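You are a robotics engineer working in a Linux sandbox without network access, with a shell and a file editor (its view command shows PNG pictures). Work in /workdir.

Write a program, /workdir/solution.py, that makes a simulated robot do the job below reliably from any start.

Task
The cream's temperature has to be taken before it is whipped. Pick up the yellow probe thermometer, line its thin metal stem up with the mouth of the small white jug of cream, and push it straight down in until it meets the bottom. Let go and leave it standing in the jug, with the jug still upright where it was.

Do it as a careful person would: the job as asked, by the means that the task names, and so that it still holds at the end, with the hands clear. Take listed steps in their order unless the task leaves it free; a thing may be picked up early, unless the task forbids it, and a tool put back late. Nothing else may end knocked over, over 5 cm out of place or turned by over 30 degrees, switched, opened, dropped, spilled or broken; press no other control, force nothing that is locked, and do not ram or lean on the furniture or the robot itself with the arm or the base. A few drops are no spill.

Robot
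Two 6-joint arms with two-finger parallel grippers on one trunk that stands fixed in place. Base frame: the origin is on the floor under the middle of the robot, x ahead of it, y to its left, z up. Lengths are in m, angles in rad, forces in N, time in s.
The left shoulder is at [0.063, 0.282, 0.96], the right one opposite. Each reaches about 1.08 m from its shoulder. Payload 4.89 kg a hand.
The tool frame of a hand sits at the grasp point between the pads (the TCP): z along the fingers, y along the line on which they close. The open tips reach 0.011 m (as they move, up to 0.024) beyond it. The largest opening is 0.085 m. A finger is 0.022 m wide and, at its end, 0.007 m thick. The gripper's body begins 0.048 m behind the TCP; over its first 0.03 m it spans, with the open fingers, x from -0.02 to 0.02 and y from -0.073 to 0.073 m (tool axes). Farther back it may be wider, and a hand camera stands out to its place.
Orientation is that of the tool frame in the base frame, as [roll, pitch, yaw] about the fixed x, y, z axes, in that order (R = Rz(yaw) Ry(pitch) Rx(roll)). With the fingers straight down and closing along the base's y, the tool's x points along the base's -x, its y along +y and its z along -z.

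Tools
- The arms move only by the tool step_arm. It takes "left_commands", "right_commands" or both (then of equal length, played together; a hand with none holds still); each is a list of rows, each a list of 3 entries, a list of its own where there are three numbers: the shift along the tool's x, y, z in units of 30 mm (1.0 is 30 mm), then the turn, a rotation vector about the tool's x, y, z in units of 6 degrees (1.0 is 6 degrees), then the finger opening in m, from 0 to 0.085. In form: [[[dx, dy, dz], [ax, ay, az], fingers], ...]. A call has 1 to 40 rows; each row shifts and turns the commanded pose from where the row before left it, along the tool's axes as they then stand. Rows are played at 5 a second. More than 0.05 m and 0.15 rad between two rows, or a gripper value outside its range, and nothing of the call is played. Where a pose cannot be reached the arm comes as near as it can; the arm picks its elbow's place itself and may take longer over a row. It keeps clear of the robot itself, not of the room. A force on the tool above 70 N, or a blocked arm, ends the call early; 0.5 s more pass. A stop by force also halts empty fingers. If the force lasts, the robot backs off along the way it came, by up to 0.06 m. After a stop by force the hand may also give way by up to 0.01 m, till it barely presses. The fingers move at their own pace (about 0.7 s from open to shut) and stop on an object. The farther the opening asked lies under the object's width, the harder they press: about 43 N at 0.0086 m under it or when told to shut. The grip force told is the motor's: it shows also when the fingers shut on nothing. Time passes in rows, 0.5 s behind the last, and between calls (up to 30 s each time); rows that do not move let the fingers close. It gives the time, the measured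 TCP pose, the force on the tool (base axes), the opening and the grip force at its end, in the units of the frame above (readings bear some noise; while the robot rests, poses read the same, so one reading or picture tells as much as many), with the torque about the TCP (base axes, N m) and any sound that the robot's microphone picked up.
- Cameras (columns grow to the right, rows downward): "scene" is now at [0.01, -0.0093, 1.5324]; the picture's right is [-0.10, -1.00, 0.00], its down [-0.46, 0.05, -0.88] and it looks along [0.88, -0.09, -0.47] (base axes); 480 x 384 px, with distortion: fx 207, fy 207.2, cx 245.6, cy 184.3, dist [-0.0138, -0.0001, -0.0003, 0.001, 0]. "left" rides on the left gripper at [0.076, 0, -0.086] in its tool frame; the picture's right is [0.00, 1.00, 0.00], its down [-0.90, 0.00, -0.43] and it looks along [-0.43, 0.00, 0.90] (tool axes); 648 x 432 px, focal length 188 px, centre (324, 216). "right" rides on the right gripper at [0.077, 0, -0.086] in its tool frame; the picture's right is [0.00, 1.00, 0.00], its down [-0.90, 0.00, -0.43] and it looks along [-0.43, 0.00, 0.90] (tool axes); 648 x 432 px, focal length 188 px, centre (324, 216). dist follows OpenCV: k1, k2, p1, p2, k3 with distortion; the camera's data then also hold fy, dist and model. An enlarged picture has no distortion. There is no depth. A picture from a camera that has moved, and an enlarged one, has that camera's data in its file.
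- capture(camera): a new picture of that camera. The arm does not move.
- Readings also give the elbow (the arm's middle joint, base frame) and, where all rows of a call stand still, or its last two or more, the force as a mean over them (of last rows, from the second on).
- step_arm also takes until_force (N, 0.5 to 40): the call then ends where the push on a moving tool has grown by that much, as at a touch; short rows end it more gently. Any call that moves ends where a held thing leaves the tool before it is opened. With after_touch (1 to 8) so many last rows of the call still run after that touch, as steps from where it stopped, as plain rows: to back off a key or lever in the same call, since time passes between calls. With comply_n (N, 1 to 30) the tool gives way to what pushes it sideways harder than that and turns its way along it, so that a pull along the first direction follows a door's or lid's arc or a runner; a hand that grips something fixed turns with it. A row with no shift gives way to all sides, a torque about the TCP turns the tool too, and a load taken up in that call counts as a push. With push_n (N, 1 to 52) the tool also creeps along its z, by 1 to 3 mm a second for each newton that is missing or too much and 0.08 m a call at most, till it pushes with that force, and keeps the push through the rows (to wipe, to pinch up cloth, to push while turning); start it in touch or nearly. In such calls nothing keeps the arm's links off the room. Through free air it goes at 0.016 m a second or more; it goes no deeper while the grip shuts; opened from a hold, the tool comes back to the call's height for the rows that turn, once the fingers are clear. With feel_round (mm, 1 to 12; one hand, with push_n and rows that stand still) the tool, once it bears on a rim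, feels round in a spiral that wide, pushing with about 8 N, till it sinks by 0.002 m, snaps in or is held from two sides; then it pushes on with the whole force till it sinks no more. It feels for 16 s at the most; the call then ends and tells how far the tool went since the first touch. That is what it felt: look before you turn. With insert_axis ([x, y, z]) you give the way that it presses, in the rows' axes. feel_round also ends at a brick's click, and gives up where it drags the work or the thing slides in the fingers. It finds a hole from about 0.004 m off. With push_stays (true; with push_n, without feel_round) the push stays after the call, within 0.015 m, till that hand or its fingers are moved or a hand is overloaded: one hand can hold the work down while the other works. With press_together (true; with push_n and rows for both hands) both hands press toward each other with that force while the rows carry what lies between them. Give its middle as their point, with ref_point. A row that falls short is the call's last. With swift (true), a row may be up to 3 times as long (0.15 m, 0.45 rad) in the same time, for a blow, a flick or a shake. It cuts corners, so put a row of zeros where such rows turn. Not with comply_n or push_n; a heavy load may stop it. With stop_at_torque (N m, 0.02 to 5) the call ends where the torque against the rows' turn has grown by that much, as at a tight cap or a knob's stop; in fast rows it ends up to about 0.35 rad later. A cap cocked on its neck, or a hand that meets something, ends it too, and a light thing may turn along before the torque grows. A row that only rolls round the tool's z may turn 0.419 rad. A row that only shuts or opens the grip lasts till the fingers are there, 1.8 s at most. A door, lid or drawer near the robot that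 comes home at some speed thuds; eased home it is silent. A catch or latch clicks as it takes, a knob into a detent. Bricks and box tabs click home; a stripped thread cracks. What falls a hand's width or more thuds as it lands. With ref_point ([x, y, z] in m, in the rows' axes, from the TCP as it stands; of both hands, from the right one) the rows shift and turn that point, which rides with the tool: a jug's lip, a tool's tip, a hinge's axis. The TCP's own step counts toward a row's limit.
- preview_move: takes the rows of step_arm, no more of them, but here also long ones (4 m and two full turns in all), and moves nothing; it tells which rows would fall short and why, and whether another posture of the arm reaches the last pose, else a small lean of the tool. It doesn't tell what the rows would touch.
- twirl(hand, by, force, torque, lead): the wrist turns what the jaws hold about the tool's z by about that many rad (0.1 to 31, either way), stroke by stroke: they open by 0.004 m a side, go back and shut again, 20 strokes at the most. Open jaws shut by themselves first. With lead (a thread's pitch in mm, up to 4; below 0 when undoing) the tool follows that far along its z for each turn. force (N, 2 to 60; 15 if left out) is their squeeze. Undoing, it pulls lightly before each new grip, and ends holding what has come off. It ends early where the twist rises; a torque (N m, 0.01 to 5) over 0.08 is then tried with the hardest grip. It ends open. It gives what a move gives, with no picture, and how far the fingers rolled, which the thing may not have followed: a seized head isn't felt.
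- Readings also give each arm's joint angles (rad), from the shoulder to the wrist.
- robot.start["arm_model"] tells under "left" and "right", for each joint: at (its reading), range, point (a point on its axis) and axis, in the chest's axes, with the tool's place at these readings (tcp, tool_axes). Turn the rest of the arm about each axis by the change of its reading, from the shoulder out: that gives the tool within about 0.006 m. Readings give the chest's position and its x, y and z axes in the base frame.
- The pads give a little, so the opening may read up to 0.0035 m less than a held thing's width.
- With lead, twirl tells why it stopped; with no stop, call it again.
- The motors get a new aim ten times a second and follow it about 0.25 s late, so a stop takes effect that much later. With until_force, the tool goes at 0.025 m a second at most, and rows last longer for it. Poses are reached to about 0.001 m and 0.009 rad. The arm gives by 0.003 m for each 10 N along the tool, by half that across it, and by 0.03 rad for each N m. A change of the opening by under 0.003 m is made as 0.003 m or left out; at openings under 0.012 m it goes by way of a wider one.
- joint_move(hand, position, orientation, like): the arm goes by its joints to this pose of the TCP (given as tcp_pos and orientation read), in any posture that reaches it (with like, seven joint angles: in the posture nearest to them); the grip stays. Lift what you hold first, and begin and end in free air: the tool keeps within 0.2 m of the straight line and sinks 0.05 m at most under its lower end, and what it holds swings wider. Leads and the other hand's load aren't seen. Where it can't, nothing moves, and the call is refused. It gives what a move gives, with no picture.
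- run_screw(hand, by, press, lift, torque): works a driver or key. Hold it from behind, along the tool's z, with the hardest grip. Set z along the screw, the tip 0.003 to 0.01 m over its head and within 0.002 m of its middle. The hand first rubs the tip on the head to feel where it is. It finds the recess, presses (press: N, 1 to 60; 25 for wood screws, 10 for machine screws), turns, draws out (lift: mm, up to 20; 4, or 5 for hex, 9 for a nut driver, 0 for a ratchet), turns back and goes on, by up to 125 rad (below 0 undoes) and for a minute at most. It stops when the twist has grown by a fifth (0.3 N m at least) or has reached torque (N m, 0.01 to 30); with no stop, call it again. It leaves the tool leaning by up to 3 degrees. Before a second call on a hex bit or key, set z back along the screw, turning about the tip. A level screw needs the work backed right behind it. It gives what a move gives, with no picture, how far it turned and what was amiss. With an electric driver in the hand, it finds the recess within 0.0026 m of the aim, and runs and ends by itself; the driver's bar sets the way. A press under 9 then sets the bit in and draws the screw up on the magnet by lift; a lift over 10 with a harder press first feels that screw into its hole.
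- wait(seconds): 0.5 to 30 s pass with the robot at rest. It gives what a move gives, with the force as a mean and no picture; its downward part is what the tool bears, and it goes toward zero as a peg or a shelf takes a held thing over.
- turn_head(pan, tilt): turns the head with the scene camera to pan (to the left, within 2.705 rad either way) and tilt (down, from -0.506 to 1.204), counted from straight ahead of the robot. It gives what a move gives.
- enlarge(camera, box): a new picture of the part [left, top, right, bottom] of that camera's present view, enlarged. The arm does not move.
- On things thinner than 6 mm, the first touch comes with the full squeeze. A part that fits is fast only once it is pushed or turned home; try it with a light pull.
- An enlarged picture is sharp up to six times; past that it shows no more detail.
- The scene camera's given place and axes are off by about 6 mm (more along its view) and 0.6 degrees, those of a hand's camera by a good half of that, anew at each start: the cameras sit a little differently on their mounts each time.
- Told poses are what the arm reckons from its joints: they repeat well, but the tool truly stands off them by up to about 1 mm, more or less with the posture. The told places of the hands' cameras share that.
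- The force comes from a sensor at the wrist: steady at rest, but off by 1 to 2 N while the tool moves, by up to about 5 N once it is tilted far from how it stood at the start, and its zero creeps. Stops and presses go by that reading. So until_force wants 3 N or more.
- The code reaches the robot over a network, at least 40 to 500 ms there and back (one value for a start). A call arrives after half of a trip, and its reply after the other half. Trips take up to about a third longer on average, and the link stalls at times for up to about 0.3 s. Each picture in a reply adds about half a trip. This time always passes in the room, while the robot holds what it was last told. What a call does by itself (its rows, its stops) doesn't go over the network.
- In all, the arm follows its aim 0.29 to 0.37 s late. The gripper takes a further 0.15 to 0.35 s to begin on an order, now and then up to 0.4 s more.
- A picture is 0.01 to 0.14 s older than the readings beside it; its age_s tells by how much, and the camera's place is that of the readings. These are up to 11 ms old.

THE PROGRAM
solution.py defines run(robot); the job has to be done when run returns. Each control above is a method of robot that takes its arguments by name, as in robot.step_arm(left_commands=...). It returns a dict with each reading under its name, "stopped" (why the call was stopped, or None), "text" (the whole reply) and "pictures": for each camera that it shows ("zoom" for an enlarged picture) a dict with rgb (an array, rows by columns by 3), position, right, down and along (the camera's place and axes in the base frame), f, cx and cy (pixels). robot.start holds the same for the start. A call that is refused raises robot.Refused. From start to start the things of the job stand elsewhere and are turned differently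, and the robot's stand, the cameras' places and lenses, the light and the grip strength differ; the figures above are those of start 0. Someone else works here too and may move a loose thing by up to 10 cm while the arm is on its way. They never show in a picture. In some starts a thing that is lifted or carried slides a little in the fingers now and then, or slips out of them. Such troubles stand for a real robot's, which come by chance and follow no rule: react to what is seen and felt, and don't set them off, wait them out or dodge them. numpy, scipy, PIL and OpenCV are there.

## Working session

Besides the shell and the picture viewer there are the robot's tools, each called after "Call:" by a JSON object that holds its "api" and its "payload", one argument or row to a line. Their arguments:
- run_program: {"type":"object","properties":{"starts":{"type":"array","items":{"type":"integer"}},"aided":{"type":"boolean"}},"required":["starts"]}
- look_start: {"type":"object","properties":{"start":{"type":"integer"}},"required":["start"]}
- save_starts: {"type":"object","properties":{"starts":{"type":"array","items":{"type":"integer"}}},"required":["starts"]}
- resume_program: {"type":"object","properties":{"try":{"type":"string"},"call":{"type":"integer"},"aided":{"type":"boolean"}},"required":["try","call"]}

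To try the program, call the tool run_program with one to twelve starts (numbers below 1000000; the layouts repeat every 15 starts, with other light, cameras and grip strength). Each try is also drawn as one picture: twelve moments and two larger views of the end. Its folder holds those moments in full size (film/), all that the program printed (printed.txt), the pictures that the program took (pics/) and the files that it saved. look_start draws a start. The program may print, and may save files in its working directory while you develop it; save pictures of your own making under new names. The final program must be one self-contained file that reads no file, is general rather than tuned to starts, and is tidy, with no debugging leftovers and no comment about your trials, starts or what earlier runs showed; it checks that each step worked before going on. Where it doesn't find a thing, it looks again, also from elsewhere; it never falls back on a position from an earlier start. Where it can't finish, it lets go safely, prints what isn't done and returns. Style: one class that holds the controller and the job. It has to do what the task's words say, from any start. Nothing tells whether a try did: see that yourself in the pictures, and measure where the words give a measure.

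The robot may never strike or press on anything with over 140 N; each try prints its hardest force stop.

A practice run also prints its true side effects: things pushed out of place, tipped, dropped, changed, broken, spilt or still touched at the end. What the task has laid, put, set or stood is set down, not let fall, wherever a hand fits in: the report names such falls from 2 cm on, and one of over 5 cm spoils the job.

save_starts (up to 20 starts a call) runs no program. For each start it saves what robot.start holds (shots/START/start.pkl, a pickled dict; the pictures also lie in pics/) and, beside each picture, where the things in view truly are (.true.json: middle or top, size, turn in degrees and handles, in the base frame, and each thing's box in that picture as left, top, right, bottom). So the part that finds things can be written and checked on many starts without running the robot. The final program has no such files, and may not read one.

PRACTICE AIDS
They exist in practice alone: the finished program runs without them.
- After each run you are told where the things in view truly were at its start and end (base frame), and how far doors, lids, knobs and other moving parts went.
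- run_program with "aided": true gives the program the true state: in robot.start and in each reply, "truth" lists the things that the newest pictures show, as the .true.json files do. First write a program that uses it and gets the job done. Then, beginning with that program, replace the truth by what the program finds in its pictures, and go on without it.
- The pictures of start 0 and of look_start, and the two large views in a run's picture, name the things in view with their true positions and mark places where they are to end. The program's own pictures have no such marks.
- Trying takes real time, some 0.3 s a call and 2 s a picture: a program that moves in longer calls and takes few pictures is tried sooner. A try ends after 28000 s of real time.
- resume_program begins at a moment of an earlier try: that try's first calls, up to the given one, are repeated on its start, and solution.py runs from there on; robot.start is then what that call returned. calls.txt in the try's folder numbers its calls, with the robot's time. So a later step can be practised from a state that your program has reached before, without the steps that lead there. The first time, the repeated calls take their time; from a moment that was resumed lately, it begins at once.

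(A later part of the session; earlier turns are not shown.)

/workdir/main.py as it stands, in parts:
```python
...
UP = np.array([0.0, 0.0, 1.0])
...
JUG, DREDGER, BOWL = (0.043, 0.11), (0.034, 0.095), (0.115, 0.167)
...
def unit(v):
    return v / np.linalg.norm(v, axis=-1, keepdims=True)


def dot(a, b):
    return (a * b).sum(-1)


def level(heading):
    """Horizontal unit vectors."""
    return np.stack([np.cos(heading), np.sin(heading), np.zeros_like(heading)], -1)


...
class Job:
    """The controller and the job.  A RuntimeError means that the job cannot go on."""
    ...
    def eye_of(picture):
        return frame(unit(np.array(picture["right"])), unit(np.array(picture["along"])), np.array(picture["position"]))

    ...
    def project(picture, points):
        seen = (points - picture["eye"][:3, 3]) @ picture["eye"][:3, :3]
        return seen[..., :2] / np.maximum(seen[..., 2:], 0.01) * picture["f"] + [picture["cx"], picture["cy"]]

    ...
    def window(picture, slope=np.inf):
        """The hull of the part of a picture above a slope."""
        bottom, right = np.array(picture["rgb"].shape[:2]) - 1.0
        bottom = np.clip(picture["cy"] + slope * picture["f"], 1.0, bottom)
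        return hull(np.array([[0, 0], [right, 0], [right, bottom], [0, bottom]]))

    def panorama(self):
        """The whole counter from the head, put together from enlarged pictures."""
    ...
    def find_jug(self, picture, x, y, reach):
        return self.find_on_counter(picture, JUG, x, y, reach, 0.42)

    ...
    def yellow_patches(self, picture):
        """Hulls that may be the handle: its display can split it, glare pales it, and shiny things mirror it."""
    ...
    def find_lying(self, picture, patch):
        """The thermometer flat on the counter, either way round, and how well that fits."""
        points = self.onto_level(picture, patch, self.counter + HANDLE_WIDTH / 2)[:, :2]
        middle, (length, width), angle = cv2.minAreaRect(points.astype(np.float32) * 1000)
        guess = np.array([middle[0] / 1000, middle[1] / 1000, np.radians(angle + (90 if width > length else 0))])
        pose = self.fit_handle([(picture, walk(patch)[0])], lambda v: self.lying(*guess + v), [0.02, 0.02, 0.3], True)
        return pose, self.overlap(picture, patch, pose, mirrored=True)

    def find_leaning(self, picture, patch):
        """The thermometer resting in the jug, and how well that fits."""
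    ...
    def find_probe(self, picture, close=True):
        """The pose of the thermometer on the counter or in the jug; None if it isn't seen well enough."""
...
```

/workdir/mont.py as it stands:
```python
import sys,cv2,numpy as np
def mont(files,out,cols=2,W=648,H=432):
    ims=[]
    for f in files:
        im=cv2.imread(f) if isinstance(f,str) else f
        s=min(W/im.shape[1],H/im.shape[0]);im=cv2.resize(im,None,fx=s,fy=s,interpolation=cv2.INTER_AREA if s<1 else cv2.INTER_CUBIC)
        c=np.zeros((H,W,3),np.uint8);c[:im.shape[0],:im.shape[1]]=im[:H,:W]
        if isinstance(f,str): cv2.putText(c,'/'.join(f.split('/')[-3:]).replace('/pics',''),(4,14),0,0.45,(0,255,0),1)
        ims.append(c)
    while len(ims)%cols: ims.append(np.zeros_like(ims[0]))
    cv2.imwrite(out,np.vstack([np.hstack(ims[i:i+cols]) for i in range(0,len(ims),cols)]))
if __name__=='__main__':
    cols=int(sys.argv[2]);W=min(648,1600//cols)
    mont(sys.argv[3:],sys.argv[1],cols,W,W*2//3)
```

```bash
cd /workdir && P=runs/028_start110/pics; python3 mont.py m.png 3 $P/102_zoom.png $P/103_zoom.png $P/104_zoom.png $P/107_zoom.png $P/110_zoom.png $P/114_zoom.png $P/116_zoom.png $P/120_zoom.png $P/122_zoom.png $P/126_zoom.png $P/134_zoom.png $P/136_zoom.png
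cat > t3.py <<'EOF'
import sys, json, cv2, numpy as np
import main as M
np.set_printoptions(precision=3,suppress=True)
def load(f,slope=np.inf):
    p=json.load(open(f[:-3]+'json')); p['rgb']=cv2.imread(f)[...,::-1].copy()
    e=M.Job.eye_of(p); e[:3,:3]=M.Rotation.from_matrix(e[:3,:3]).as_matrix()
    p['eye']=e; p['window']=M.Job.window(p,slope); return p
if __name__=='__main__':
    j=M.Job.__new__(M.Job); j.counter=0.87; j.jug=np.array([*map(float,sys.argv[1].split(',')),0.98]); j.left_standing=np.eye(4)
    for f in sys.argv[2:]:
        p=load(f); print(f,p['eye'][:3,3])
        if p['eye'][0,3]>0.3: p['window']=M.Job.window(p,0.75)
        else:
            r=j.find_jug(p,*j.jug[:2],(0.05,0.05)); print('  jug',r)
            if r is not None:
                eye=p['eye'][:3,3]; p['eye'][:3,:3]=M.Rotation.from_rotvec(np.cross(M.unit(r-eye),M.unit(j.jug-eye))).as_matrix()@p['eye'][:3,:3]
        for patch in j.yellow_patches(p):
            a,b=j.find_lying(p,patch),j.find_leaning(p,patch)
            print('   ',patch.min(0),patch.max(0),'lying',a[0][:2,3],round(a[1],2),'leaning',None if b[0] is None else b[0][:3,3],round(b[1],2))
        r=j.find_probe(p); print('  ->',None if r is None else r[:3,[3,0]].T.ravel())
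EOF
python3 t3.py 0.741,-0.009 $P/103_zoom.png $P/104_zoom.png $P/107_zoom.png $P/110_zoom.png $P/114_zoom.png $P/116_zoom.png $P/120_zoom.png $P/122_zoom.png $P/126_zoom.png
```

```text
runs/028_start110/pics/103_zoom.png [0.008 0.    1.523]
  jug None
    [307. 189.] [378. 266.] lying [ 0.945 -0.071] 0.94 leaning [ 0.7   -0.05   1.039] 0.96
    [308. 190.] [377. 265.] lying [ 0.944 -0.07 ] 0.95 leaning [ 0.7   -0.05   1.039] 0.93
    [308. 191.] [376. 263.] lying [ 0.94 -0.07] 0.97 leaning [ 0.693 -0.044  1.039] 0.81
  -> [ 0.7   -0.05   1.039  0.462  0.289 -0.839]
runs/028_start110/pics/104_zoom.png [0.008 0.    1.523]
  jug None
    [  0. 189.] [ 52. 263.] lying [ 0.947 -0.071] 0.95 leaning [ 0.696 -0.048  1.039] 0.98
    [  0. 190.] [ 51. 261.] lying [ 0.945 -0.069] 0.96 leaning [ 0.693 -0.045  1.039] 0.99
    [  0. 191.] [ 50. 256.] lying [ 0.94  -0.069] 0.97 leaning [ 0.69  -0.042  1.039] 0.96
  -> [ 0.693 -0.045  1.039  0.404  0.365 -0.839]
runs/028_start110/pics/107_zoom.png [0.696 0.324 1.224]
    [  0. 128.] [ 16. 156.] lying [ 0.696 -0.187] 0.11 leaning None 0.0
    [  0. 129.] [ 14. 155.] lying [ 0.696 -0.187] 0.11 leaning None 0.0
    [  0. 130.] [ 12. 153.] lying [ 0.696 -0.187] 0.09 leaning None 0.0
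  -> None
runs/028_start110/pics/110_zoom.png [0.714 0.073 1.224]
    [25. 47.] [245. 133.] lying [ 0.614 -0.184] 0.38 leaning [ 0.681 -0.04   1.039] 0.98
    [26. 47.] [244. 132.] lying [ 0.614 -0.182] 0.39 leaning [ 0.682 -0.04   1.039] 0.98
    [27. 48.] [243. 122.] lying [ 0.615 -0.177] 0.42 leaning [ 0.678 -0.044  1.039] 0.86
  -> [ 0.681 -0.04   1.039  0.472  0.271 -0.839]
runs/028_start110/pics/114_zoom.png [ 0.811 -0.104  1.091]
  -> None
runs/028_start110/pics/116_zoom.png [ 0.755 -0.128  1.126]
    [514.   0.] [604.  63.] lying [0.666 0.047] 0.52 leaning None 0.0
    [516.   0.] [602.  62.] lying [0.665 0.046] 0.51 leaning None 0.0
    [530.  28.] [594.  61.] lying [0.672 0.077] 0.01 leaning None 0.0
    [530.   0.] [594.  61.] lying [0.663 0.055] 0.36 leaning None 0.0
  -> None
runs/028_start110/pics/120_zoom.png [0.764 0.314 1.145]
    [139. 113.] [159. 125.] lying [0.687 0.1  ] 0.0 leaning None 0.0
    [146. 115.] [154. 119.] lying [0.694 0.113] 0.0 leaning None 0.0
  -> None
runs/028_start110/pics/122_zoom.png [0.713 0.074 1.115]
    [  0. 114.] [190. 183.] lying [ 0.67 -0.17] 0.62 leaning None 0.0
    [  0. 115.] [190. 182.] lying [ 0.669 -0.171] 0.64 leaning None 0.0
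    [  0. 116.] [188. 171.] lying [ 0.663 -0.17 ] 0.76 leaning None 0.0
  -> [ 0.663 -0.17   0.882  0.58   0.815  0.   ]
runs/028_start110/pics/126_zoom.png [ 0.659 -0.176  1.07 ]
  -> None
```

View /workdir/m.png

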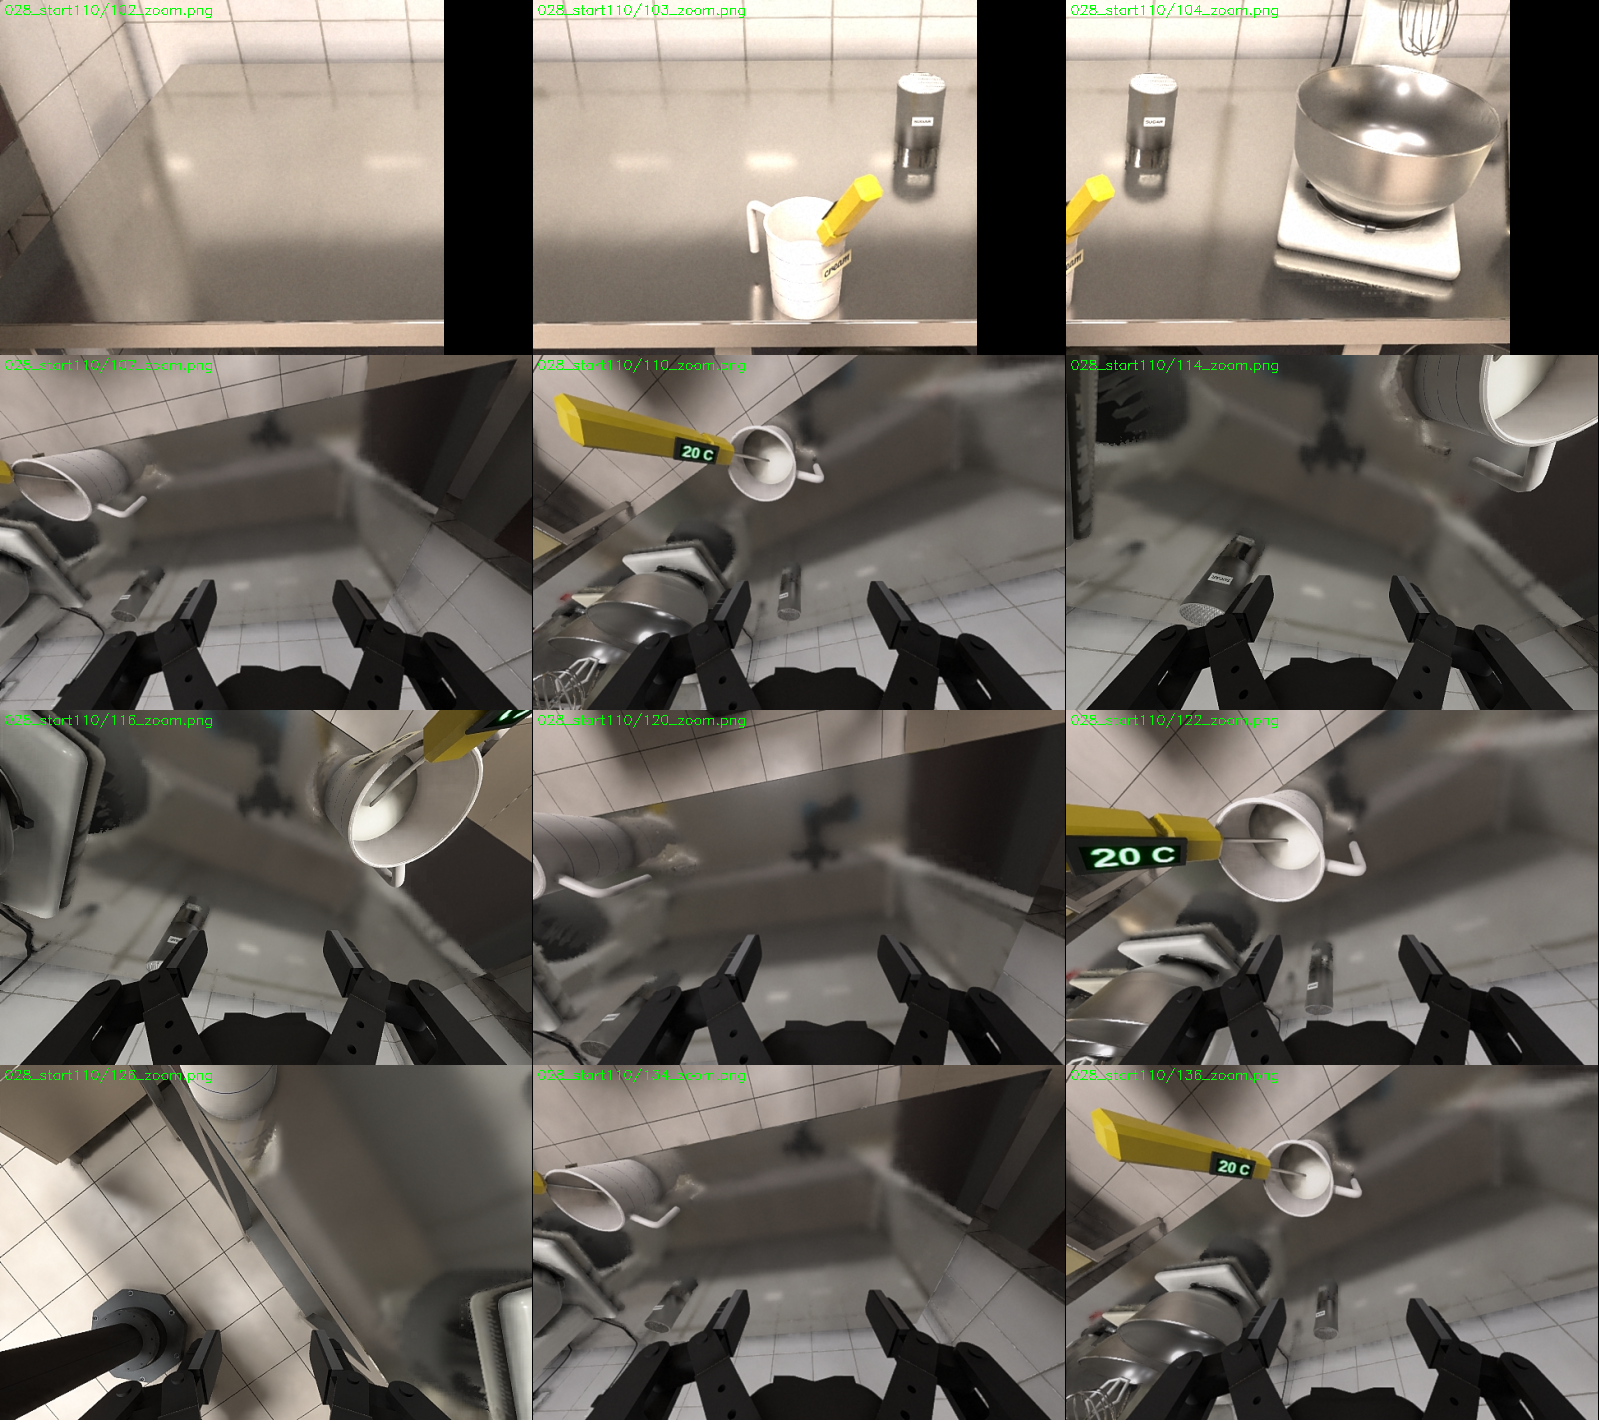

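```bash
cd /workdir && ls runs | sed 's/_start.*//' | uniq -c | tr '\n' ' '; ls shots | head -40 | tr '\n' ' '; cat probe_test.py | head -40; python3 - <<'EOF'
import json,glob
for s in range(15):
    for f in glob.glob(f'shots/{s}/pics/*.true.json'):
        t=json.load(open(f)); t=t['things'] if isinstance(t,dict) else t
        print(s,f.split('/')[-1],[(x['name'],x.get('top') or x.get('centre'),x.get('yaw')) for x in t if 'jug' in x['name']])
EOF
```

```text
      1 002       1 003       1 004       1 005       1 006       1 007       1 008       1 009       1 010       1 011       1 012       1 013       1 014       1 015      12 016       3 017       1 018       3 019       6 020       6 021       9 022       4 023       3 024       6 025      12 026      10 027      12 028 0 1 10 11 12 13 14 2 3 4 5 6 7 8 9 import sys, glob, re, os, json, importlib, cv2, numpy as np
from multiprocessing import Pool
items=[]
for d in sorted(glob.glob('runs/02[256]_start*')):
    L=open(d+'/log.txt').read().split('\n'); zs=sorted(glob.glob(d+'/pics/*_zoom.png')); n=-1
    for i,l in enumerate(L):
        if ' enlarge ' in l:
            n+=1
            m=re.search(r"TH \[([^\]]*)\] yaw (\S+) tilt (\S+)",l)
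            if 'scene' not in l and '< find_lying' in L[i+1] and m and abs(float(m.group(1).split(',')[2])-0.882)<0.002:
                c=np.array(eval(m.group(1))); h=np.radians(float(m.group(2)))
                items.append((zs[n],c,h,re.search(r"'camera': '(\w+)'",l).group(1)))
def one(a):
    name,(f,c,h,hand)=a
    M=importlib.import_module(name)
    p=json.load(open(f[:-3]+'json')); p['rgb']=cv2.imread(f)[...,::-1].copy()
    e=M.Job.eye_of(p); p['eye']=e
    if name=='main':
        g=f.rsplit('/',1)[0]+'/000_%s.'%hand; q=json.load(open(g+'json')); q['rgb']=cv2.imread(g+'png'); p['window']=M.Job.window(p,M.Job.body_slope(q))
    else: p['window']=M.Job.window(p,True)
    j=M.Job.__new__(M.Job); j.counter=0.87; j.jug=None
    r=j.find_probe(p)
    if r is None: return [np.nan]*3
    t=j.lying(*(c-0.065*M.level(h))[:2],h); s,w=M.difference(t,r)
    return s[0]*1000,s[1]*1000,np.degrees(w[2])
if __name__=='__main__':
    R={}
    with Pool(2) as p:
        for n in ('main_v4','main'):
            R[n]=np.array(p.map(one,[(n,it) for it in items])); r=R[n]
            print(n,len(r),'none',np.isnan(r[:,0]).sum(),'median',np.nanmedian(r,0).round(2),'p50/90/99',np.nanpercentile(abs(r),[50,90,99],axis=0).round(1).T.tolist())
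    for it,a,b in zip(items,*R.values()):
        if np.isnan(a[0])!=np.isnan(b[0]) or np.abs(a-b).max()>3: print(it[0],a.round(1),b.round(1))
0 000_scene.true.json [('cream jug', [0.7, 0.273, 0.874], -122.0), ('jug of cream', [0.712, 0.292, 0.925], -122.0)]
0 000_right.true.json [('cream jug', [0.7, 0.273, 0.874], -122.0), ('jug of cream', [0.712, 0.292, 0.925], -122.0)]
0 000_left.true.json [('cream jug', [0.7, 0.273, 0.874], -122.0), ('jug of cream', [0.712, 0.292, 0.925], -122.0)]
1 000_scene.true.json [('cream jug', [0.801, 0.14, 0.874], 137.0), ('jug of cream', [0.818, 0.124, 0.925], 137.0)]
1 000_right.true.json [('cream jug', [0.801, 0.14, 0.874], 137.0), ('jug of cream', [0.818, 0.124, 0.925], 137.0)]
1 000_left.true.json [('cream jug', [0.801, 0.14, 0.874], 137.0), ('jug of cream', [0.818, 0.124, 0.925], 137.0)]
2 000_scene.true.json [('cream jug', [0.704, 0.249, 0.874], 147.0), ('jug of cream', [0.723, 0.236, 0.925], 147.0)]
2 000_right.true.json [('cream jug', [0.704, 0.249, 0.874], 147.0), ('jug of cream', [0.723, 0.236, 0.925], 147.0)]
2 000_left.true.json [('cream jug', [0.704, 0.249, 0.874], 147.0), ('jug of cream', [0.723, 0.236, 0.925], 147.0)]
3 000_scene.true.json [('jug of cream', [0.872, 0.147, 0.925], -107.0)]
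3 000_right.true.json [('jug of cream', [0.872, 0.147, 0.925], -107.0)]
3 000_left.true.json [('jug of cream', [0.872, 0.147, 0.925], -107.0)]
4 000_scene.true.json [('cream jug', [0.799, 0.291, 0.874], 28.0), ('jug of cream', [0.779, 0.28, 0.925], 28.0)]
4 000_right.true.json [('cream jug', [0.799, 0.291, 0.874], 28.0), ('jug of cream', [0.779, 0.28, 0.925], 28.0)]
4 000_left.true.json [('cream jug', [0.799, 0.291, 0.874], 28.0), ('jug of cream', [0.779, 0.28, 0.925], 28.0)]
5 000_scene.true.json [('jug of cream', [0.756, 0.008, 0.925], -131.0)]
5 000_right.true.json [('jug of cream', [0.756, 0.008, 0.925], -131.0)]
5 000_left.true.json [('jug of cream', [0.756, 0.008, 0.925], -131.0)]
6 000_scene.true.json [('cream jug', [0.786, 0.258, 0.874], -134.0), ('jug of cream', [0.802, 0.274, 0.925], -134.0)]
6 000_right.true.json [('cream jug', [0.786, 0.258, 0.874], -134.0), ('jug of cream', [0.802, 0.274, 0.925], -134.0)]
6 000_left.true.json [('cream jug', [0.786, 0.258, 0.874], -134.0), ('jug of cream', [0.802, 0.274, 0.925], -134.0)]
7 000_scene.true.json [('cream jug', [0.966, 0.21, 0.874], -52.0)]
7 000_right.true.json [('cream jug', [0.966, 0.21, 0.874], -52.0)]
7 000_left.true.json [('cream jug', [0.966, 0.21, 0.874], -52.0)]
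8 000_scene.true.json [('cream jug', [0.958, 0.396, 0.874], -26.0)]
8 000_right.true.json [('cream jug', [0.958, 0.396, 0.874], -26.0)]
8 000_left.true.json [('cream jug', [0.958, 0.396, 0.874], -26.0)]
9 000_scene.true.json [('cream jug', [0.773, 0.039, 0.874], 93.0), ('jug of cream', [0.774, 0.016, 0.925], 93.0)]
9 000_right.true.json [('cream jug', [0.773, 0.039, 0.874], 93.0), ('jug of cream', [0.774, 0.016, 0.925], 93.0)]
9 000_left.true.json [('cream jug', [0.773, 0.039, 0.874], 93.0), ('jug of cream', [0.774, 0.016, 0.925], 93.0)]
10 000_scene.true.json [('cream jug', [0.867, 0.072, 0.874], 152.0), ('jug of cream', [0.887, 0.061, 0.925], 152.0)]
10 000_right.true.json [('cream jug', [0.867, 0.072, 0.874], 152.0), ('jug of cream', [0.887, 0.061, 0.925], 152.0)]
10 000_left.true.json [('cream jug', [0.867, 0.072, 0.874], 152.0), ('jug of cream', [0.887, 0.061, 0.925], 152.0)]
11 000_scene.true.json [('cream jug', [1.013, 0.143, 0.874], -121.0)]
11 000_right.true.json [('cream jug', [1.013, 0.143, 0.874], -121.0)]
11 000_left.true.json [('cream jug', [1.013, 0.143, 0.874], -121.0)]
12 000_scene.true.json [('cream jug', [0.86, 0.163, 0.874], -139.0), ('jug of cream', [0.877, 0.178, 0.925], -139.0)]
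12 000_right.true.json [('cream jug', [0.86, 0.163, 0.874], -139.0), ('jug of cream', [0.877, 0.178, 0.925], -139.0)]
12 000_left.true.json [('cream jug', [0.86, 0.163, 0.874], -139.0), ('jug of cream', [0.877, 0.178, 0.925], -139.0)]
13 000_scene.true.json [('cream jug', [1.04, 0.272, 0.874], 144.0)]
13 000_right.true.json [('cream jug', [1.04, 0.272, 0.874], 144.0)]
13 000_left.true.json [('cream jug', [1.04, 0.272, 0.874], 144.0)]
14 000_scene.true.json [('cream jug', [1.091, 0.298, 0.874], 161.0)]
14 000_right.true.json [('cream jug', [1.091, 0.298, 0.874], 161.0)]
14 000_left.true.json [('cream jug', [1.091, 0.298, 0.874], 161.0)]
```

```bash
cd /workdir && cat > pano_set.py <<'EOF'
import glob, re, pickle, json, numpy as np, cv2, main as M
from t3 import load
JUGS={0:(0.7,0.273),1:(0.801,0.14),2:(0.704,0.249),3:(0.865,0.125),4:(0.799,0.291),5:(0.741,-0.009),6:(0.786,0.258),7:(0.966,0.21),8:(0.958,0.396),9:(0.773,0.039),10:(0.867,0.072),11:(1.013,0.143),12:(0.86,0.163),13:(1.04,0.272),14:(1.091,0.298)}
def panos(d):
    out=[]
    for f in sorted(glob.glob(d+'/pics/*_scene.png'))[1:]:
        n=int(f.split('/')[-1][:3]); fs=[d+'/pics/%03d_zoom.png'%(n+k) for k in (1,2,3,4)]
        try: tiles=[load(x) for x in fs]
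        except Exception: continue
        if any(t['eye'][0,3]>0.3 for t in tiles): continue
        j=M.Job.__new__(M.Job); j.counter=0.87; j.view=lambda *a:tiles.pop(0)
        out.append((f,j.panorama()))
    return out
if __name__=='__main__':
    S={}
    for d in sorted(glob.glob('runs/0[2-9]*_start*')):
        if d[5:8] in('023','024','025'): continue
        s=int(d.split('start')[1]); P=panos(d)
        if P:
            S[s,'first']=(P[0][0],P[0][1],JUGS[s%15])
            if len(P)>1: S[s,'last']=(P[-1][0],P[-1][1],JUGS[s%15])
    pickle.dump(S,open('pano_set.pkl','wb')); print(len(S))
EOF
python3 pano_set.py
cat > jug_parts.py <<'EOF'
import pickle, numpy as np, cv2, main as M
from main import *
from multiprocessing import Pool
S=pickle.load(open('pano_set.pkl','rb'))
def parts(picture):
    radius,height=JUG; middle=np.array([0.93,0.1,0.98])
    scale = picture["f"] / np.linalg.norm(middle - picture["eye"][:3, 3])
    grey = np.log(picture["rgb"].astype(np.float32).mean(2) + 20)
    blur = max(0.8, 0.0006 * scale)
    grey = cv2.GaussianBlur(grey, (0, 0), blur)
    slope = np.dstack([cv2.Sobel(grey, cv2.CV_32F, 1, 0), cv2.Sobel(grey, cv2.CV_32F, 0, 1)]) * blur / 8
    def edge_share(points, tangents):
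        pixels = Job.project(picture, points)
        along = unit(Job.project(picture, points + 0.001 * tangents) - pixels)
        seen = cv2.remap(slope, pixels.astype(np.float32), None, cv2.INTER_LINEAR)
        power = dot(seen, seen)
        square = 1 - dot(seen, along) ** 2 / (power + 1e-12)
        return (power / (power + 0.01 ** 2) * (square ** 6 - 0.2) / 0.8).mean(-1)
    g=np.stack(np.meshgrid(np.arange(-100,101)*0.003,np.arange(-150,151)*0.003,[0.0]),-1).reshape(-1,3)+middle
    out=[]
    for m in np.array_split(g,13):
        d=m-picture['eye'][:3,3]; h=np.arctan2(d[:,1],d[:,0])[:,None]+np.linspace(-np.pi/2,np.pi/2,24)
        far=edge_share(m[:,None]+radius*level(h),level(h+np.pi/2)); near=edge_share(m[:,None]-radius*level(h),level(h+np.pi/2))
        foot=edge_share(m[:,None]-radius*level(h)-height*UP,level(h+np.pi/2))
        aside = unit(np.cross(d, UP))[:, None]; drops = np.linspace(0.15, 0.85, 8)[:, None] * height * UP
        walls=edge_share(np.concatenate([m[:, None] + s * radius * aside - drops for s in (-1, 1)], 1),UP)
        out.append(np.stack([far,near,walls,foot],-1))
    return g,np.concatenate(out).astype(np.float16)
def one(a):
    k,gain=a; f,p,t=S[k]
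    p=dict(p,rgb=np.clip(p['rgb']*gain,0,255).astype(np.uint8))
    g,v=parts(p); return k,gain,np.linalg.norm(g[:,:2]-t,axis=1).astype(np.float16),v
if __name__=='__main__':
    with Pool(6) as P: R=P.map(one,[(k,g) for k in S for g in (1.0,1.35)])
    pickle.dump(R,open('jug_parts.pkl','wb'))
EOF
time OMP_NUM_THREADS=1 python3 jug_parts.py
cat > jug_w.py <<'EOF'
import pickle,numpy as np
R=pickle.load(open('jug_parts.pkl','rb'))
for w in [(.5,.5,0,0),(.3,.3,.4,0),(.35,.35,.3,0),(.3,.3,.2,.2),(.25,.25,.3,.2),(.4,.1,.3,.2)]:
    for gain in (1.0,1.35):
        T=[];F=[];K=[]
        for k,g,d,v in R:
            if g!=gain: continue
            s=v.astype(np.float32)@np.array(w,np.float32); T.append(s[d<0.04].max()); F.append(s[d>0.05].max()); K.append(k)
        T=np.array(T);F=np.array(F); o=np.argsort(T-F)[:3]
        print(w,gain,'true',np.percentile(T,[0,5,50]).round(2),'false',np.percentile(F,[50,95,100]).round(2),[(K[i],round(float(T[i]),2),round(float(F[i]),2)) for i in o])
EOF
python3 jug_w.py
```

```text
78
(0.5, 0.5, 0, 0) 1.0 true [0.39 0.55 0.73] false [0.33 0.37 0.44] [((110, 'first'), 0.39, 0.4), ((110, 'last'), 0.41, 0.35), ((111, 'last'), 0.58, 0.44)]
(0.5, 0.5, 0, 0) 1.35 true [0.13 0.25 0.65] false [0.34 0.38 0.43] [((110, 'first'), 0.16, 0.41), ((110, 'last'), 0.16, 0.34), ((3, 'first'), 0.13, 0.25)]
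(0.3, 0.3, 0.4, 0) 1.0 true [0.38 0.42 0.55] false [0.37 0.44 0.52] [((108, 'last'), 0.39, 0.38), ((111, 'last'), 0.53, 0.52), ((3, 'last'), 0.38, 0.36)]
(0.3, 0.3, 0.4, 0) 1.35 true [0.13 0.24 0.5 ] false [0.36 0.44 0.52] [((3, 'first'), 0.14, 0.32), ((3, 'last'), 0.13, 0.31), ((110, 'last'), 0.24, 0.35)]
(0.35, 0.35, 0.3, 0) 1.0 true [0.38 0.46 0.6 ] false [0.35 0.41 0.5 ] [((110, 'last'), 0.38, 0.36), ((111, 'last'), 0.54, 0.49), ((110, 'first'), 0.41, 0.35)]
(0.35, 0.35, 0.3, 0) 1.35 true [0.11 0.25 0.54] false [0.34 0.41 0.49] [((3, 'first'), 0.11, 0.3), ((3, 'last'), 0.14, 0.29), ((110, 'last'), 0.21, 0.32)]
(0.3, 0.3, 0.2, 0.2) 1.0 true [0.41 0.45 0.54] false [0.29 0.36 0.38] [((103, 'last'), 0.43, 0.36), ((12, 'last'), 0.45, 0.34), ((111, 'last'), 0.49, 0.38)]
(0.3, 0.3, 0.2, 0.2) 1.35 true [0.13 0.27 0.5 ] false [0.28 0.36 0.39] [((3, 'first'), 0.13, 0.24), ((110, 'last'), 0.18, 0.25), ((3, 'last'), 0.19, 0.23)]
(0.25, 0.25, 0.3, 0.2) 1.0 true [0.36 0.4  0.5 ] false [0.31 0.38 0.41] [((103, 'last'), 0.39, 0.37), ((12, 'last'), 0.41, 0.35), ((13, 'last'), 0.43, 0.37)]
(0.25, 0.25, 0.3, 0.2) 1.35 true [0.13 0.25 0.47] false [0.31 0.38 0.41] [((3, 'first'), 0.13, 0.28), ((3, 'last'), 0.18, 0.27), ((18, 'last'), 0.23, 0.28)]
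(0.4, 0.1, 0.3, 0.2) 1.0 true [0.34 0.4  0.51] false [0.32 0.4  0.41] [((12, 'last'), 0.34, 0.38), ((13, 'last'), 0.41, 0.4), ((103, 'last'), 0.42, 0.41)]
(0.4, 0.1, 0.3, 0.2) 1.35 true [0.15 0.32 0.48] false [0.31 0.4  0.41] [((3, 'first'), 0.15, 0.27), ((3, 'last'), 0.19, 0.26), ((110, 'last'), 0.24, 0.26)]
real	1m26.088s
user	2m48.480s
sys	0m0.992s
```

```bash
cd /workdir && cat > t4.py <<'EOF'
import pickle,numpy as np,cv2
from main import *
R=pickle.load(open('jug_parts.pkl','rb')); S=pickle.load(open('pano_set.pkl','rb'))
ims=[]
for k,g,d,v in R:
    if k in[(110,'first'),(3,'first'),(111,'last'),(103,'first'),(12,'first'),(110,'last')] and g==1:
        v=v.astype(float); s=v@[.5,.5,0,0]; i=np.where(d<0.04,s,-1).argmax(); i2=np.where(d>0.05,s,-1).argmax()
        gg=np.stack(np.meshgrid(np.arange(-100,101)*0.003,np.arange(-150,151)*0.003,[0.0]),-1).reshape(-1,3)+[0.93,0.1,0.98]
        print(k,v[i].round(2),d[i],v[i2].round(2),gg[i2].round(3))
        p=S[k][1]; c=Job.project(p,gg[i]); im=p['rgb'].copy()
        a=np.linspace(0,6.28,24)
        for z in (0,0.11):
            for x,y in Job.project(p,gg[i]+0.043*level(a)-z*UP): cv2.circle(im,(int(round(x)),int(round(y))),0,(255,0,0))
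        im=cv2.getRectSubPix(im,(200,200),(float(c[0]),float(c[1]+40))); ims.append(cv2.resize(im,None,fx=2,fy=2,interpolation=cv2.INTER_NEAREST))
cv2.imwrite('m.png',np.vstack([np.hstack(ims[:3]),np.hstack(ims[3:6])])[...,::-1])
EOF
python3 t4.py
```

```text
(12, 'first') [0.82 0.88 0.11 0.42] 0.006084 [ 0.18  0.47 -0.01  0.02] [ 0.663 -0.347  0.98 ]
(3, 'first') [0.83 0.77 0.04 0.06] 0.0164 [ 0.28  0.3   0.44 -0.02] [ 1.056 -0.101  0.98 ]
(103, 'first') [0.77 0.88 0.1  0.02] 0.0051 [0.23 0.4  0.   0.02] [ 0.66  -0.344  0.98 ]
(110, 'first') [0.55 0.24 0.11 0.49] 0.03026 [ 0.34  0.46 -0.1   0.02] [ 0.648 -0.323  0.98 ]
(110, 'last') [0.49 0.33 0.15 0.46] 0.03026 [ 0.32  0.37  0.07 -0.  ] [ 0.645 -0.32   0.98 ]
(111, 'last') [0.29 0.87 0.46 0.19] 0.02109 [ 0.36  0.52  0.6  -0.  ] [ 1.101 -0.05   0.98 ]
```

View /workdir/m.png

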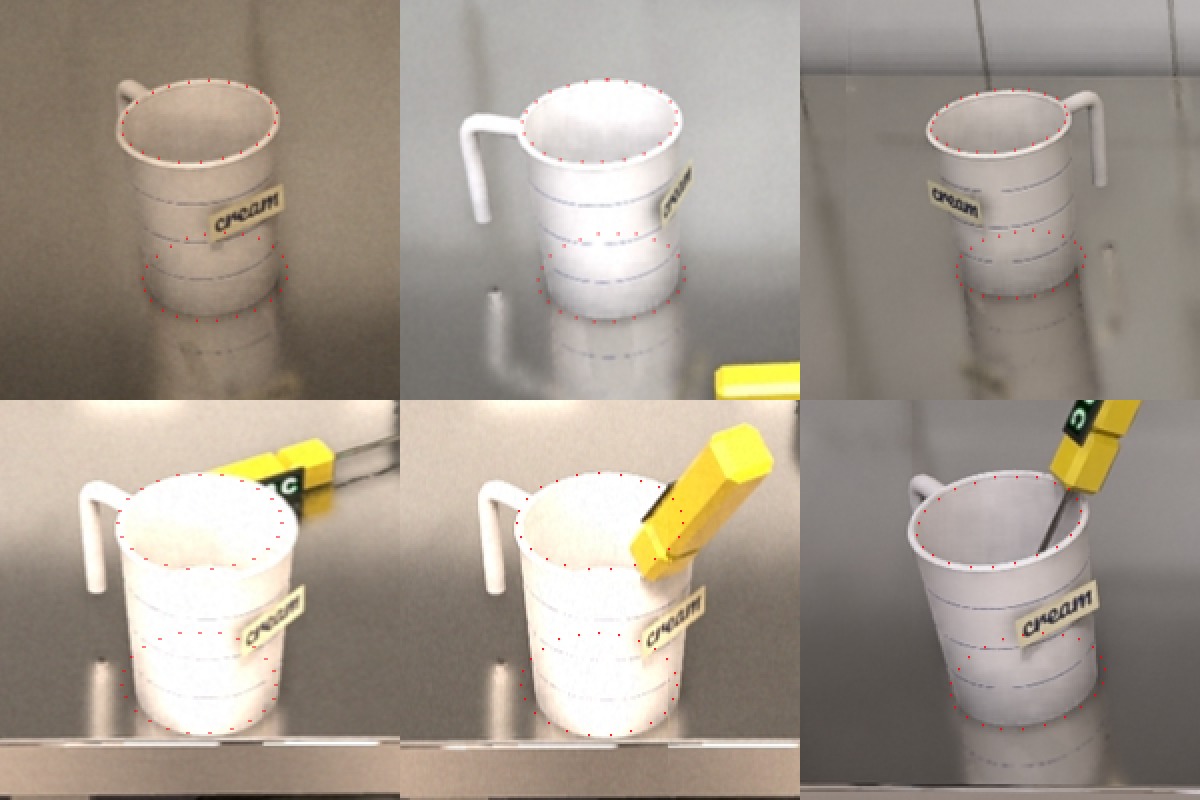

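Call:
{"api": "save_starts", "payload": {
  "starts": [200,201,202,203,204,205,206,207,208,209,210,211,212,213,214,215,216,217,218,219]
}}

```text
shots/200: start.pkl, pics/000_scene.true.json, pics/000_right.true.json, pics/000_left.true.json
shots/201: start.pkl, pics/000_scene.true.json, pics/000_right.true.json, pics/000_left.true.json
shots/202: start.pkl, pics/000_scene.true.json, pics/000_right.true.json, pics/000_left.true.json
shots/203: start.pkl, pics/000_scene.true.json, pics/000_right.true.json, pics/000_left.true.json
shots/204: start.pkl, pics/000_scene.true.json, pics/000_right.true.json, pics/000_left.true.json
shots/205: start.pkl, pics/000_scene.true.json, pics/000_right.true.json, pics/000_left.true.json
shots/206: start.pkl, pics/000_scene.true.json, pics/000_right.true.json, pics/000_left.true.json
shots/207: start.pkl, pics/000_scene.true.json, pics/000_right.true.json, pics/000_left.true.json
shots/208: start.pkl, pics/000_scene.true.json, pics/000_right.true.json, pics/000_left.true.json
shots/209: start.pkl, pics/000_scene.true.json, pics/000_right.true.json, pics/000_left.true.json
shots/210: start.pkl, pics/000_scene.true.json, pics/000_right.true.json, pics/000_left.true.json
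shots/211: start.pkl, pics/000_scene.true.json, pics/000_right.true.json, pics/000_left.true.json
shots/212: start.pkl, pics/000_scene.true.json, pics/000_right.true.json, pics/000_left.true.json
shots/213: start.pkl, pics/000_scene.true.json, pics/000_right.true.json, pics/000_left.true.json
shots/214: start.pkl, pics/000_scene.true.json, pics/000_right.true.json, pics/000_left.true.json
shots/215: start.pkl, pics/000_scene.true.json, pics/000_right.true.json, pics/000_left.true.json
shots/216: start.pkl, pics/000_scene.true.json, pics/000_right.true.json, pics/000_left.true.json
shots/217: start.pkl, pics/000_scene.true.json, pics/000_right.true.json, pics/000_left.true.json
shots/218: start.pkl, pics/000_scene.true.json, pics/000_right.true.json, pics/000_left.true.json
shots/219: start.pkl, pics/000_scene.true.json, pics/000_right.true.json, pics/000_left.true.json
```

Call:
{"api": "save_starts", "payload": {
  "starts": [220,221,222,223,224,225,226,227,228,229,230,231,232,233,234,235,236,237,238,239]
}}

```text
shots/220: start.pkl, pics/000_scene.true.json, pics/000_right.true.json, pics/000_left.true.json
shots/221: start.pkl, pics/000_scene.true.json, pics/000_right.true.json, pics/000_left.true.json
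shots/222: start.pkl, pics/000_scene.true.json, pics/000_right.true.json, pics/000_left.true.json
shots/223: start.pkl, pics/000_scene.true.json, pics/000_right.true.json, pics/000_left.true.json
shots/224: start.pkl, pics/000_scene.true.json, pics/000_right.true.json, pics/000_left.true.json
shots/225: start.pkl, pics/000_scene.true.json, pics/000_right.true.json, pics/000_left.true.json
shots/226: start.pkl, pics/000_scene.true.json, pics/000_right.true.json, pics/000_left.true.json
shots/227: start.pkl, pics/000_scene.true.json, pics/000_right.true.json, pics/000_left.true.json
shots/228: start.pkl, pics/000_scene.true.json, pics/000_right.true.json, pics/000_left.true.json
shots/229: start.pkl, pics/000_scene.true.json, pics/000_right.true.json, pics/000_left.true.json
shots/230: start.pkl, pics/000_scene.true.json, pics/000_right.true.json, pics/000_left.true.json
shots/231: start.pkl, pics/000_scene.true.json, pics/000_right.true.json, pics/000_left.true.json
shots/232: start.pkl, pics/000_scene.true.json, pics/000_right.true.json, pics/000_left.true.json
shots/233: start.pkl, pics/000_scene.true.json, pics/000_right.true.json, pics/000_left.true.json
shots/234: start.pkl, pics/000_scene.true.json, pics/000_right.true.json, pics/000_left.true.json
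shots/235: start.pkl, pics/000_scene.true.json, pics/000_right.true.json, pics/000_left.true.json
shots/236: start.pkl, pics/000_scene.true.json, pics/000_right.true.json, pics/000_left.true.json
shots/237: start.pkl, pics/000_scene.true.json, pics/000_right.true.json, pics/000_left.true.json
shots/238: start.pkl, pics/000_scene.true.json, pics/000_right.true.json, pics/000_left.true.json
shots/239: start.pkl, pics/000_scene.true.json, pics/000_right.true.json, pics/000_left.true.json
```

Call:
{"api": "save_starts", "payload": {
  "starts": [240,241,242,243,244,245,246,247,248,249,250,251,252,253,254,255,256,257,258,259]
}}

```text
shots/240: start.pkl, pics/000_scene.true.json, pics/000_right.true.json, pics/000_left.true.json
shots/241: start.pkl, pics/000_scene.true.json, pics/000_right.true.json, pics/000_left.true.json
shots/242: start.pkl, pics/000_scene.true.json, pics/000_right.true.json, pics/000_left.true.json
shots/243: start.pkl, pics/000_scene.true.json, pics/000_right.true.json, pics/000_left.true.json
shots/244: start.pkl, pics/000_scene.true.json, pics/000_right.true.json, pics/000_left.true.json
shots/245: start.pkl, pics/000_scene.true.json, pics/000_right.true.json, pics/000_left.true.json
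shots/246: start.pkl, pics/000_scene.true.json, pics/000_right.true.json, pics/000_left.true.json
shots/247: start.pkl, pics/000_scene.true.json, pics/000_right.true.json, pics/000_left.true.json
shots/248: start.pkl, pics/000_scene.true.json, pics/000_right.true.json, pics/000_left.true.json
shots/249: start.pkl, pics/000_scene.true.json, pics/000_right.true.json, pics/000_left.true.json
shots/250: start.pkl, pics/000_scene.true.json, pics/000_right.true.json, pics/000_left.true.json
shots/251: start.pkl, pics/000_scene.true.json, pics/000_right.true.json, pics/000_left.true.json
shots/252: start.pkl, pics/000_scene.true.json, pics/000_right.true.json, pics/000_left.true.json
shots/253: start.pkl, pics/000_scene.true.json, pics/000_right.true.json, pics/000_left.true.json
shots/254: start.pkl, pics/000_scene.true.json, pics/000_right.true.json, pics/000_left.true.json
shots/255: start.pkl, pics/000_scene.true.json, pics/000_right.true.json, pics/000_left.true.json
shots/256: start.pkl, pics/000_scene.true.json, pics/000_right.true.json, pics/000_left.true.json
shots/257: start.pkl, pics/000_scene.true.json, pics/000_right.true.json, pics/000_left.true.json
shots/258: start.pkl, pics/000_scene.true.json, pics/000_right.true.json, pics/000_left.true.json
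shots/259: start.pkl, pics/000_scene.true.json, pics/000_right.true.json, pics/000_left.true.json
```

Call:
{"api": "save_starts", "payload": {
  "starts": [260,261,262,263,264,265,266,267,268,269,270,271,272,273,274,275,276,277,278,279]
}}

```text
shots/260: start.pkl, pics/000_scene.true.json, pics/000_right.true.json, pics/000_left.true.json
shots/261: start.pkl, pics/000_scene.true.json, pics/000_right.true.json, pics/000_left.true.json
shots/262: start.pkl, pics/000_scene.true.json, pics/000_right.true.json, pics/000_left.true.json
shots/263: start.pkl, pics/000_scene.true.json, pics/000_right.true.json, pics/000_left.true.json
shots/264: start.pkl, pics/000_scene.true.json, pics/000_right.true.json, pics/000_left.true.json
shots/265: start.pkl, pics/000_scene.true.json, pics/000_right.true.json, pics/000_left.true.json
shots/266: start.pkl, pics/000_scene.true.json, pics/000_right.true.json, pics/000_left.true.json
shots/267: start.pkl, pics/000_scene.true.json, pics/000_right.true.json, pics/000_left.true.json
shots/268: start.pkl, pics/000_scene.true.json, pics/000_right.true.json, pics/000_left.true.json
shots/269: start.pkl, pics/000_scene.true.json, pics/000_right.true.json, pics/000_left.true.json
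shots/270: start.pkl, pics/000_scene.true.json, pics/000_right.true.json, pics/000_left.true.json
shots/271: start.pkl, pics/000_scene.true.json, pics/000_right.true.json, pics/000_left.true.json
shots/272: start.pkl, pics/000_scene.true.json, pics/000_right.true.json, pics/000_left.true.json
shots/273: start.pkl, pics/000_scene.true.json, pics/000_right.true.json, pics/000_left.true.json
shots/274: start.pkl, pics/000_scene.true.json, pics/000_right.true.json, pics/000_left.true.json
shots/275: start.pkl, pics/000_scene.true.json, pics/000_right.true.json, pics/000_left.true.json
shots/276: start.pkl, pics/000_scene.true.json, pics/000_right.true.json, pics/000_left.true.json
shots/277: start.pkl, pics/000_scene.true.json, pics/000_right.true.json, pics/000_left.true.json
shots/278: start.pkl, pics/000_scene.true.json, pics/000_right.true.json, pics/000_left.true.json
shots/279: start.pkl, pics/000_scene.true.json, pics/000_right.true.json, pics/000_left.true.json
```

Call:
{"api": "save_starts", "payload": {
  "starts": [280,281,282,283,284,285,286,287,288,289,290,291,292,293,294,295,296,297,298,299]
}}

```text
shots/280: start.pkl, pics/000_scene.true.json, pics/000_right.true.json, pics/000_left.true.json
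shots/281: start.pkl, pics/000_scene.true.json, pics/000_right.true.json, pics/000_left.true.json
shots/282: start.pkl, pics/000_scene.true.json, pics/000_right.true.json, pics/000_left.true.json
shots/283: start.pkl, pics/000_scene.true.json, pics/000_right.true.json, pics/000_left.true.json
shots/284: start.pkl, pics/000_scene.true.json, pics/000_right.true.json, pics/000_left.true.json
shots/285: start.pkl, pics/000_scene.true.json, pics/000_right.true.json, pics/000_left.true.json
shots/286: start.pkl, pics/000_scene.true.json, pics/000_right.true.json, pics/000_left.true.json
shots/287: start.pkl, pics/000_scene.true.json, pics/000_right.true.json, pics/000_left.true.json
shots/288: start.pkl, pics/000_scene.true.json, pics/000_right.true.json, pics/000_left.true.json
shots/289: start.pkl, pics/000_scene.true.json, pics/000_right.true.json, pics/000_left.true.json
shots/290: start.pkl, pics/000_scene.true.json, pics/000_right.true.json, pics/000_left.true.json
shots/291: start.pkl, pics/000_scene.true.json, pics/000_right.true.json, pics/000_left.true.json
shots/292: start.pkl, pics/000_scene.true.json, pics/000_right.true.json, pics/000_left.true.json
shots/293: start.pkl, pics/000_scene.true.json, pics/000_right.true.json, pics/000_left.true.json
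shots/294: start.pkl, pics/000_scene.true.json, pics/000_right.true.json, pics/000_left.true.json
shots/295: start.pkl, pics/000_scene.true.json, pics/000_right.true.json, pics/000_left.true.json
shots/296: start.pkl, pics/000_scene.true.json, pics/000_right.true.json, pics/000_left.true.json
shots/297: start.pkl, pics/000_scene.true.json, pics/000_right.true.json, pics/000_left.true.json
shots/298: start.pkl, pics/000_scene.true.json, pics/000_right.true.json, pics/000_left.true.json
shots/299: start.pkl, pics/000_scene.true.json, pics/000_right.true.json, pics/000_left.true.json
```

```bash
cd /workdir && cat > expo.py <<'EOF'
import glob,cv2,numpy as np,json
rows={}
for s in list(range(200,300))+list(range(15))+[110]:
    d='shots/%d'%s if s!=110 else 'runs/028_start110'
    r=[]
    for c in('scene','left','right'):
        im=cv2.imread(d+'/pics/000_%s.png'%c).astype(float); g=im.mean(2)
        if c=='scene': g=g[60:260,100:380]; im=im[60:260,100:380]
        else: g=g[:260]; im=im[:260]
        cast=im.mean((0,1))/im.mean()
        r+=[np.median(g),(im.min(2)>248).mean()*100,cast[2]-cast[0],cast[1]-(cast[0]+cast[2])/2,np.median(np.abs(cv2.Laplacian(g,cv2.CV_64F)))]
    rows[s]=r
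S=np.array(list(rows)); A=np.array(list(rows.values()))
for i,c in enumerate(('scene','left','right')):
    for k,n in enumerate(('med','sat%','warm','green','grain')):
        v=A[:,i*5+k]; o=np.argsort(v)
        print(c,n,np.percentile(v,[0,5,50,95,100]).round(2),'110: %.2f'%v[-1],'low',S[o[:4]],'high',S[o[::-1][:5]])
EOF
python3 expo.py
```

```text
scene med [ 68.33  78.   106.83 130.58 159.33] 110: 124.00 low [210 245 252 272] high [  3 269 207 258 294]
scene sat% [ 0.    0.    0.03  1.34 10.24] 110: 1.75 low [200 210 215 222] high [269   3  11 273 110]
scene warm [-0.07 -0.02  0.1   0.23  0.34] 110: 0.16 low [202 293   9 216] high [245 246 210 234 267]
scene green [-0.06 -0.02 -0.    0.02  0.03] 110: 0.00 low [246 267   1   5] high [  9 287 292 230 247]
scene grain [2.33 2.67 4.   6.33 7.  ] 110: 6.33 low [210 208 230 229] high [275 288 209 255 289]
left med [ 73.    83.83 102.83 128.08 164.33] 110: 96.00 low [291   0 242 244] high [200  14 209 284 283]
left sat% [ 0.    0.    0.05  6.16 18.11] 110: 0.00 low [206 207 205 211] high [200 216   2 283 285]
left warm [-0.01  0.11  0.2   0.28  0.33] 110: 0.15 low [285 219 207 216] high [234   0 248 255 269]
left green [-0.05 -0.03 -0.01  0.01  0.03] 110: -0.01 low [299 203 297   1] high [229  11 264 214 281]
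left grain [1.67 1.67 3.   5.33 5.67] 110: 2.33 low [201 263 218  11] high [295 283 235 231 282]
right med [ 76.33  84.58 104.5  124.17 209.  ] 110: 99.33 low [297 282 206 225] high [291 243 258  10 257]
right sat% [0.000e+00 0.000e+00 1.000e-02 5.220e+00 2.943e+01] 110: 0.06 low [200 203 205 204] high [291 266 243 256 202]
right warm [0.01 0.09 0.2  0.28 0.34] 110: 0.15 low [207 298 216 294] high [245 287  10 209 234]
right green [-0.04 -0.03 -0.01  0.01  0.03] 110: 0.01 low [242 249   1 225] high [214 228 257 291 245]
right grain [1.67 1.67 3.   5.67 6.33] 110: 2.33 low [291 234   5 258] high [215  11 230 295   8]
```

```bash
cd /workdir && python3 mont.py m.png 3 shots/269/pics/000_scene.png shots/210/pics/000_scene.png shots/246/pics/000_scene.png shots/291/pics/000_right.png shots/200/pics/000_left.png shots/245/pics/000_right.png
```

```text
(no output)
```

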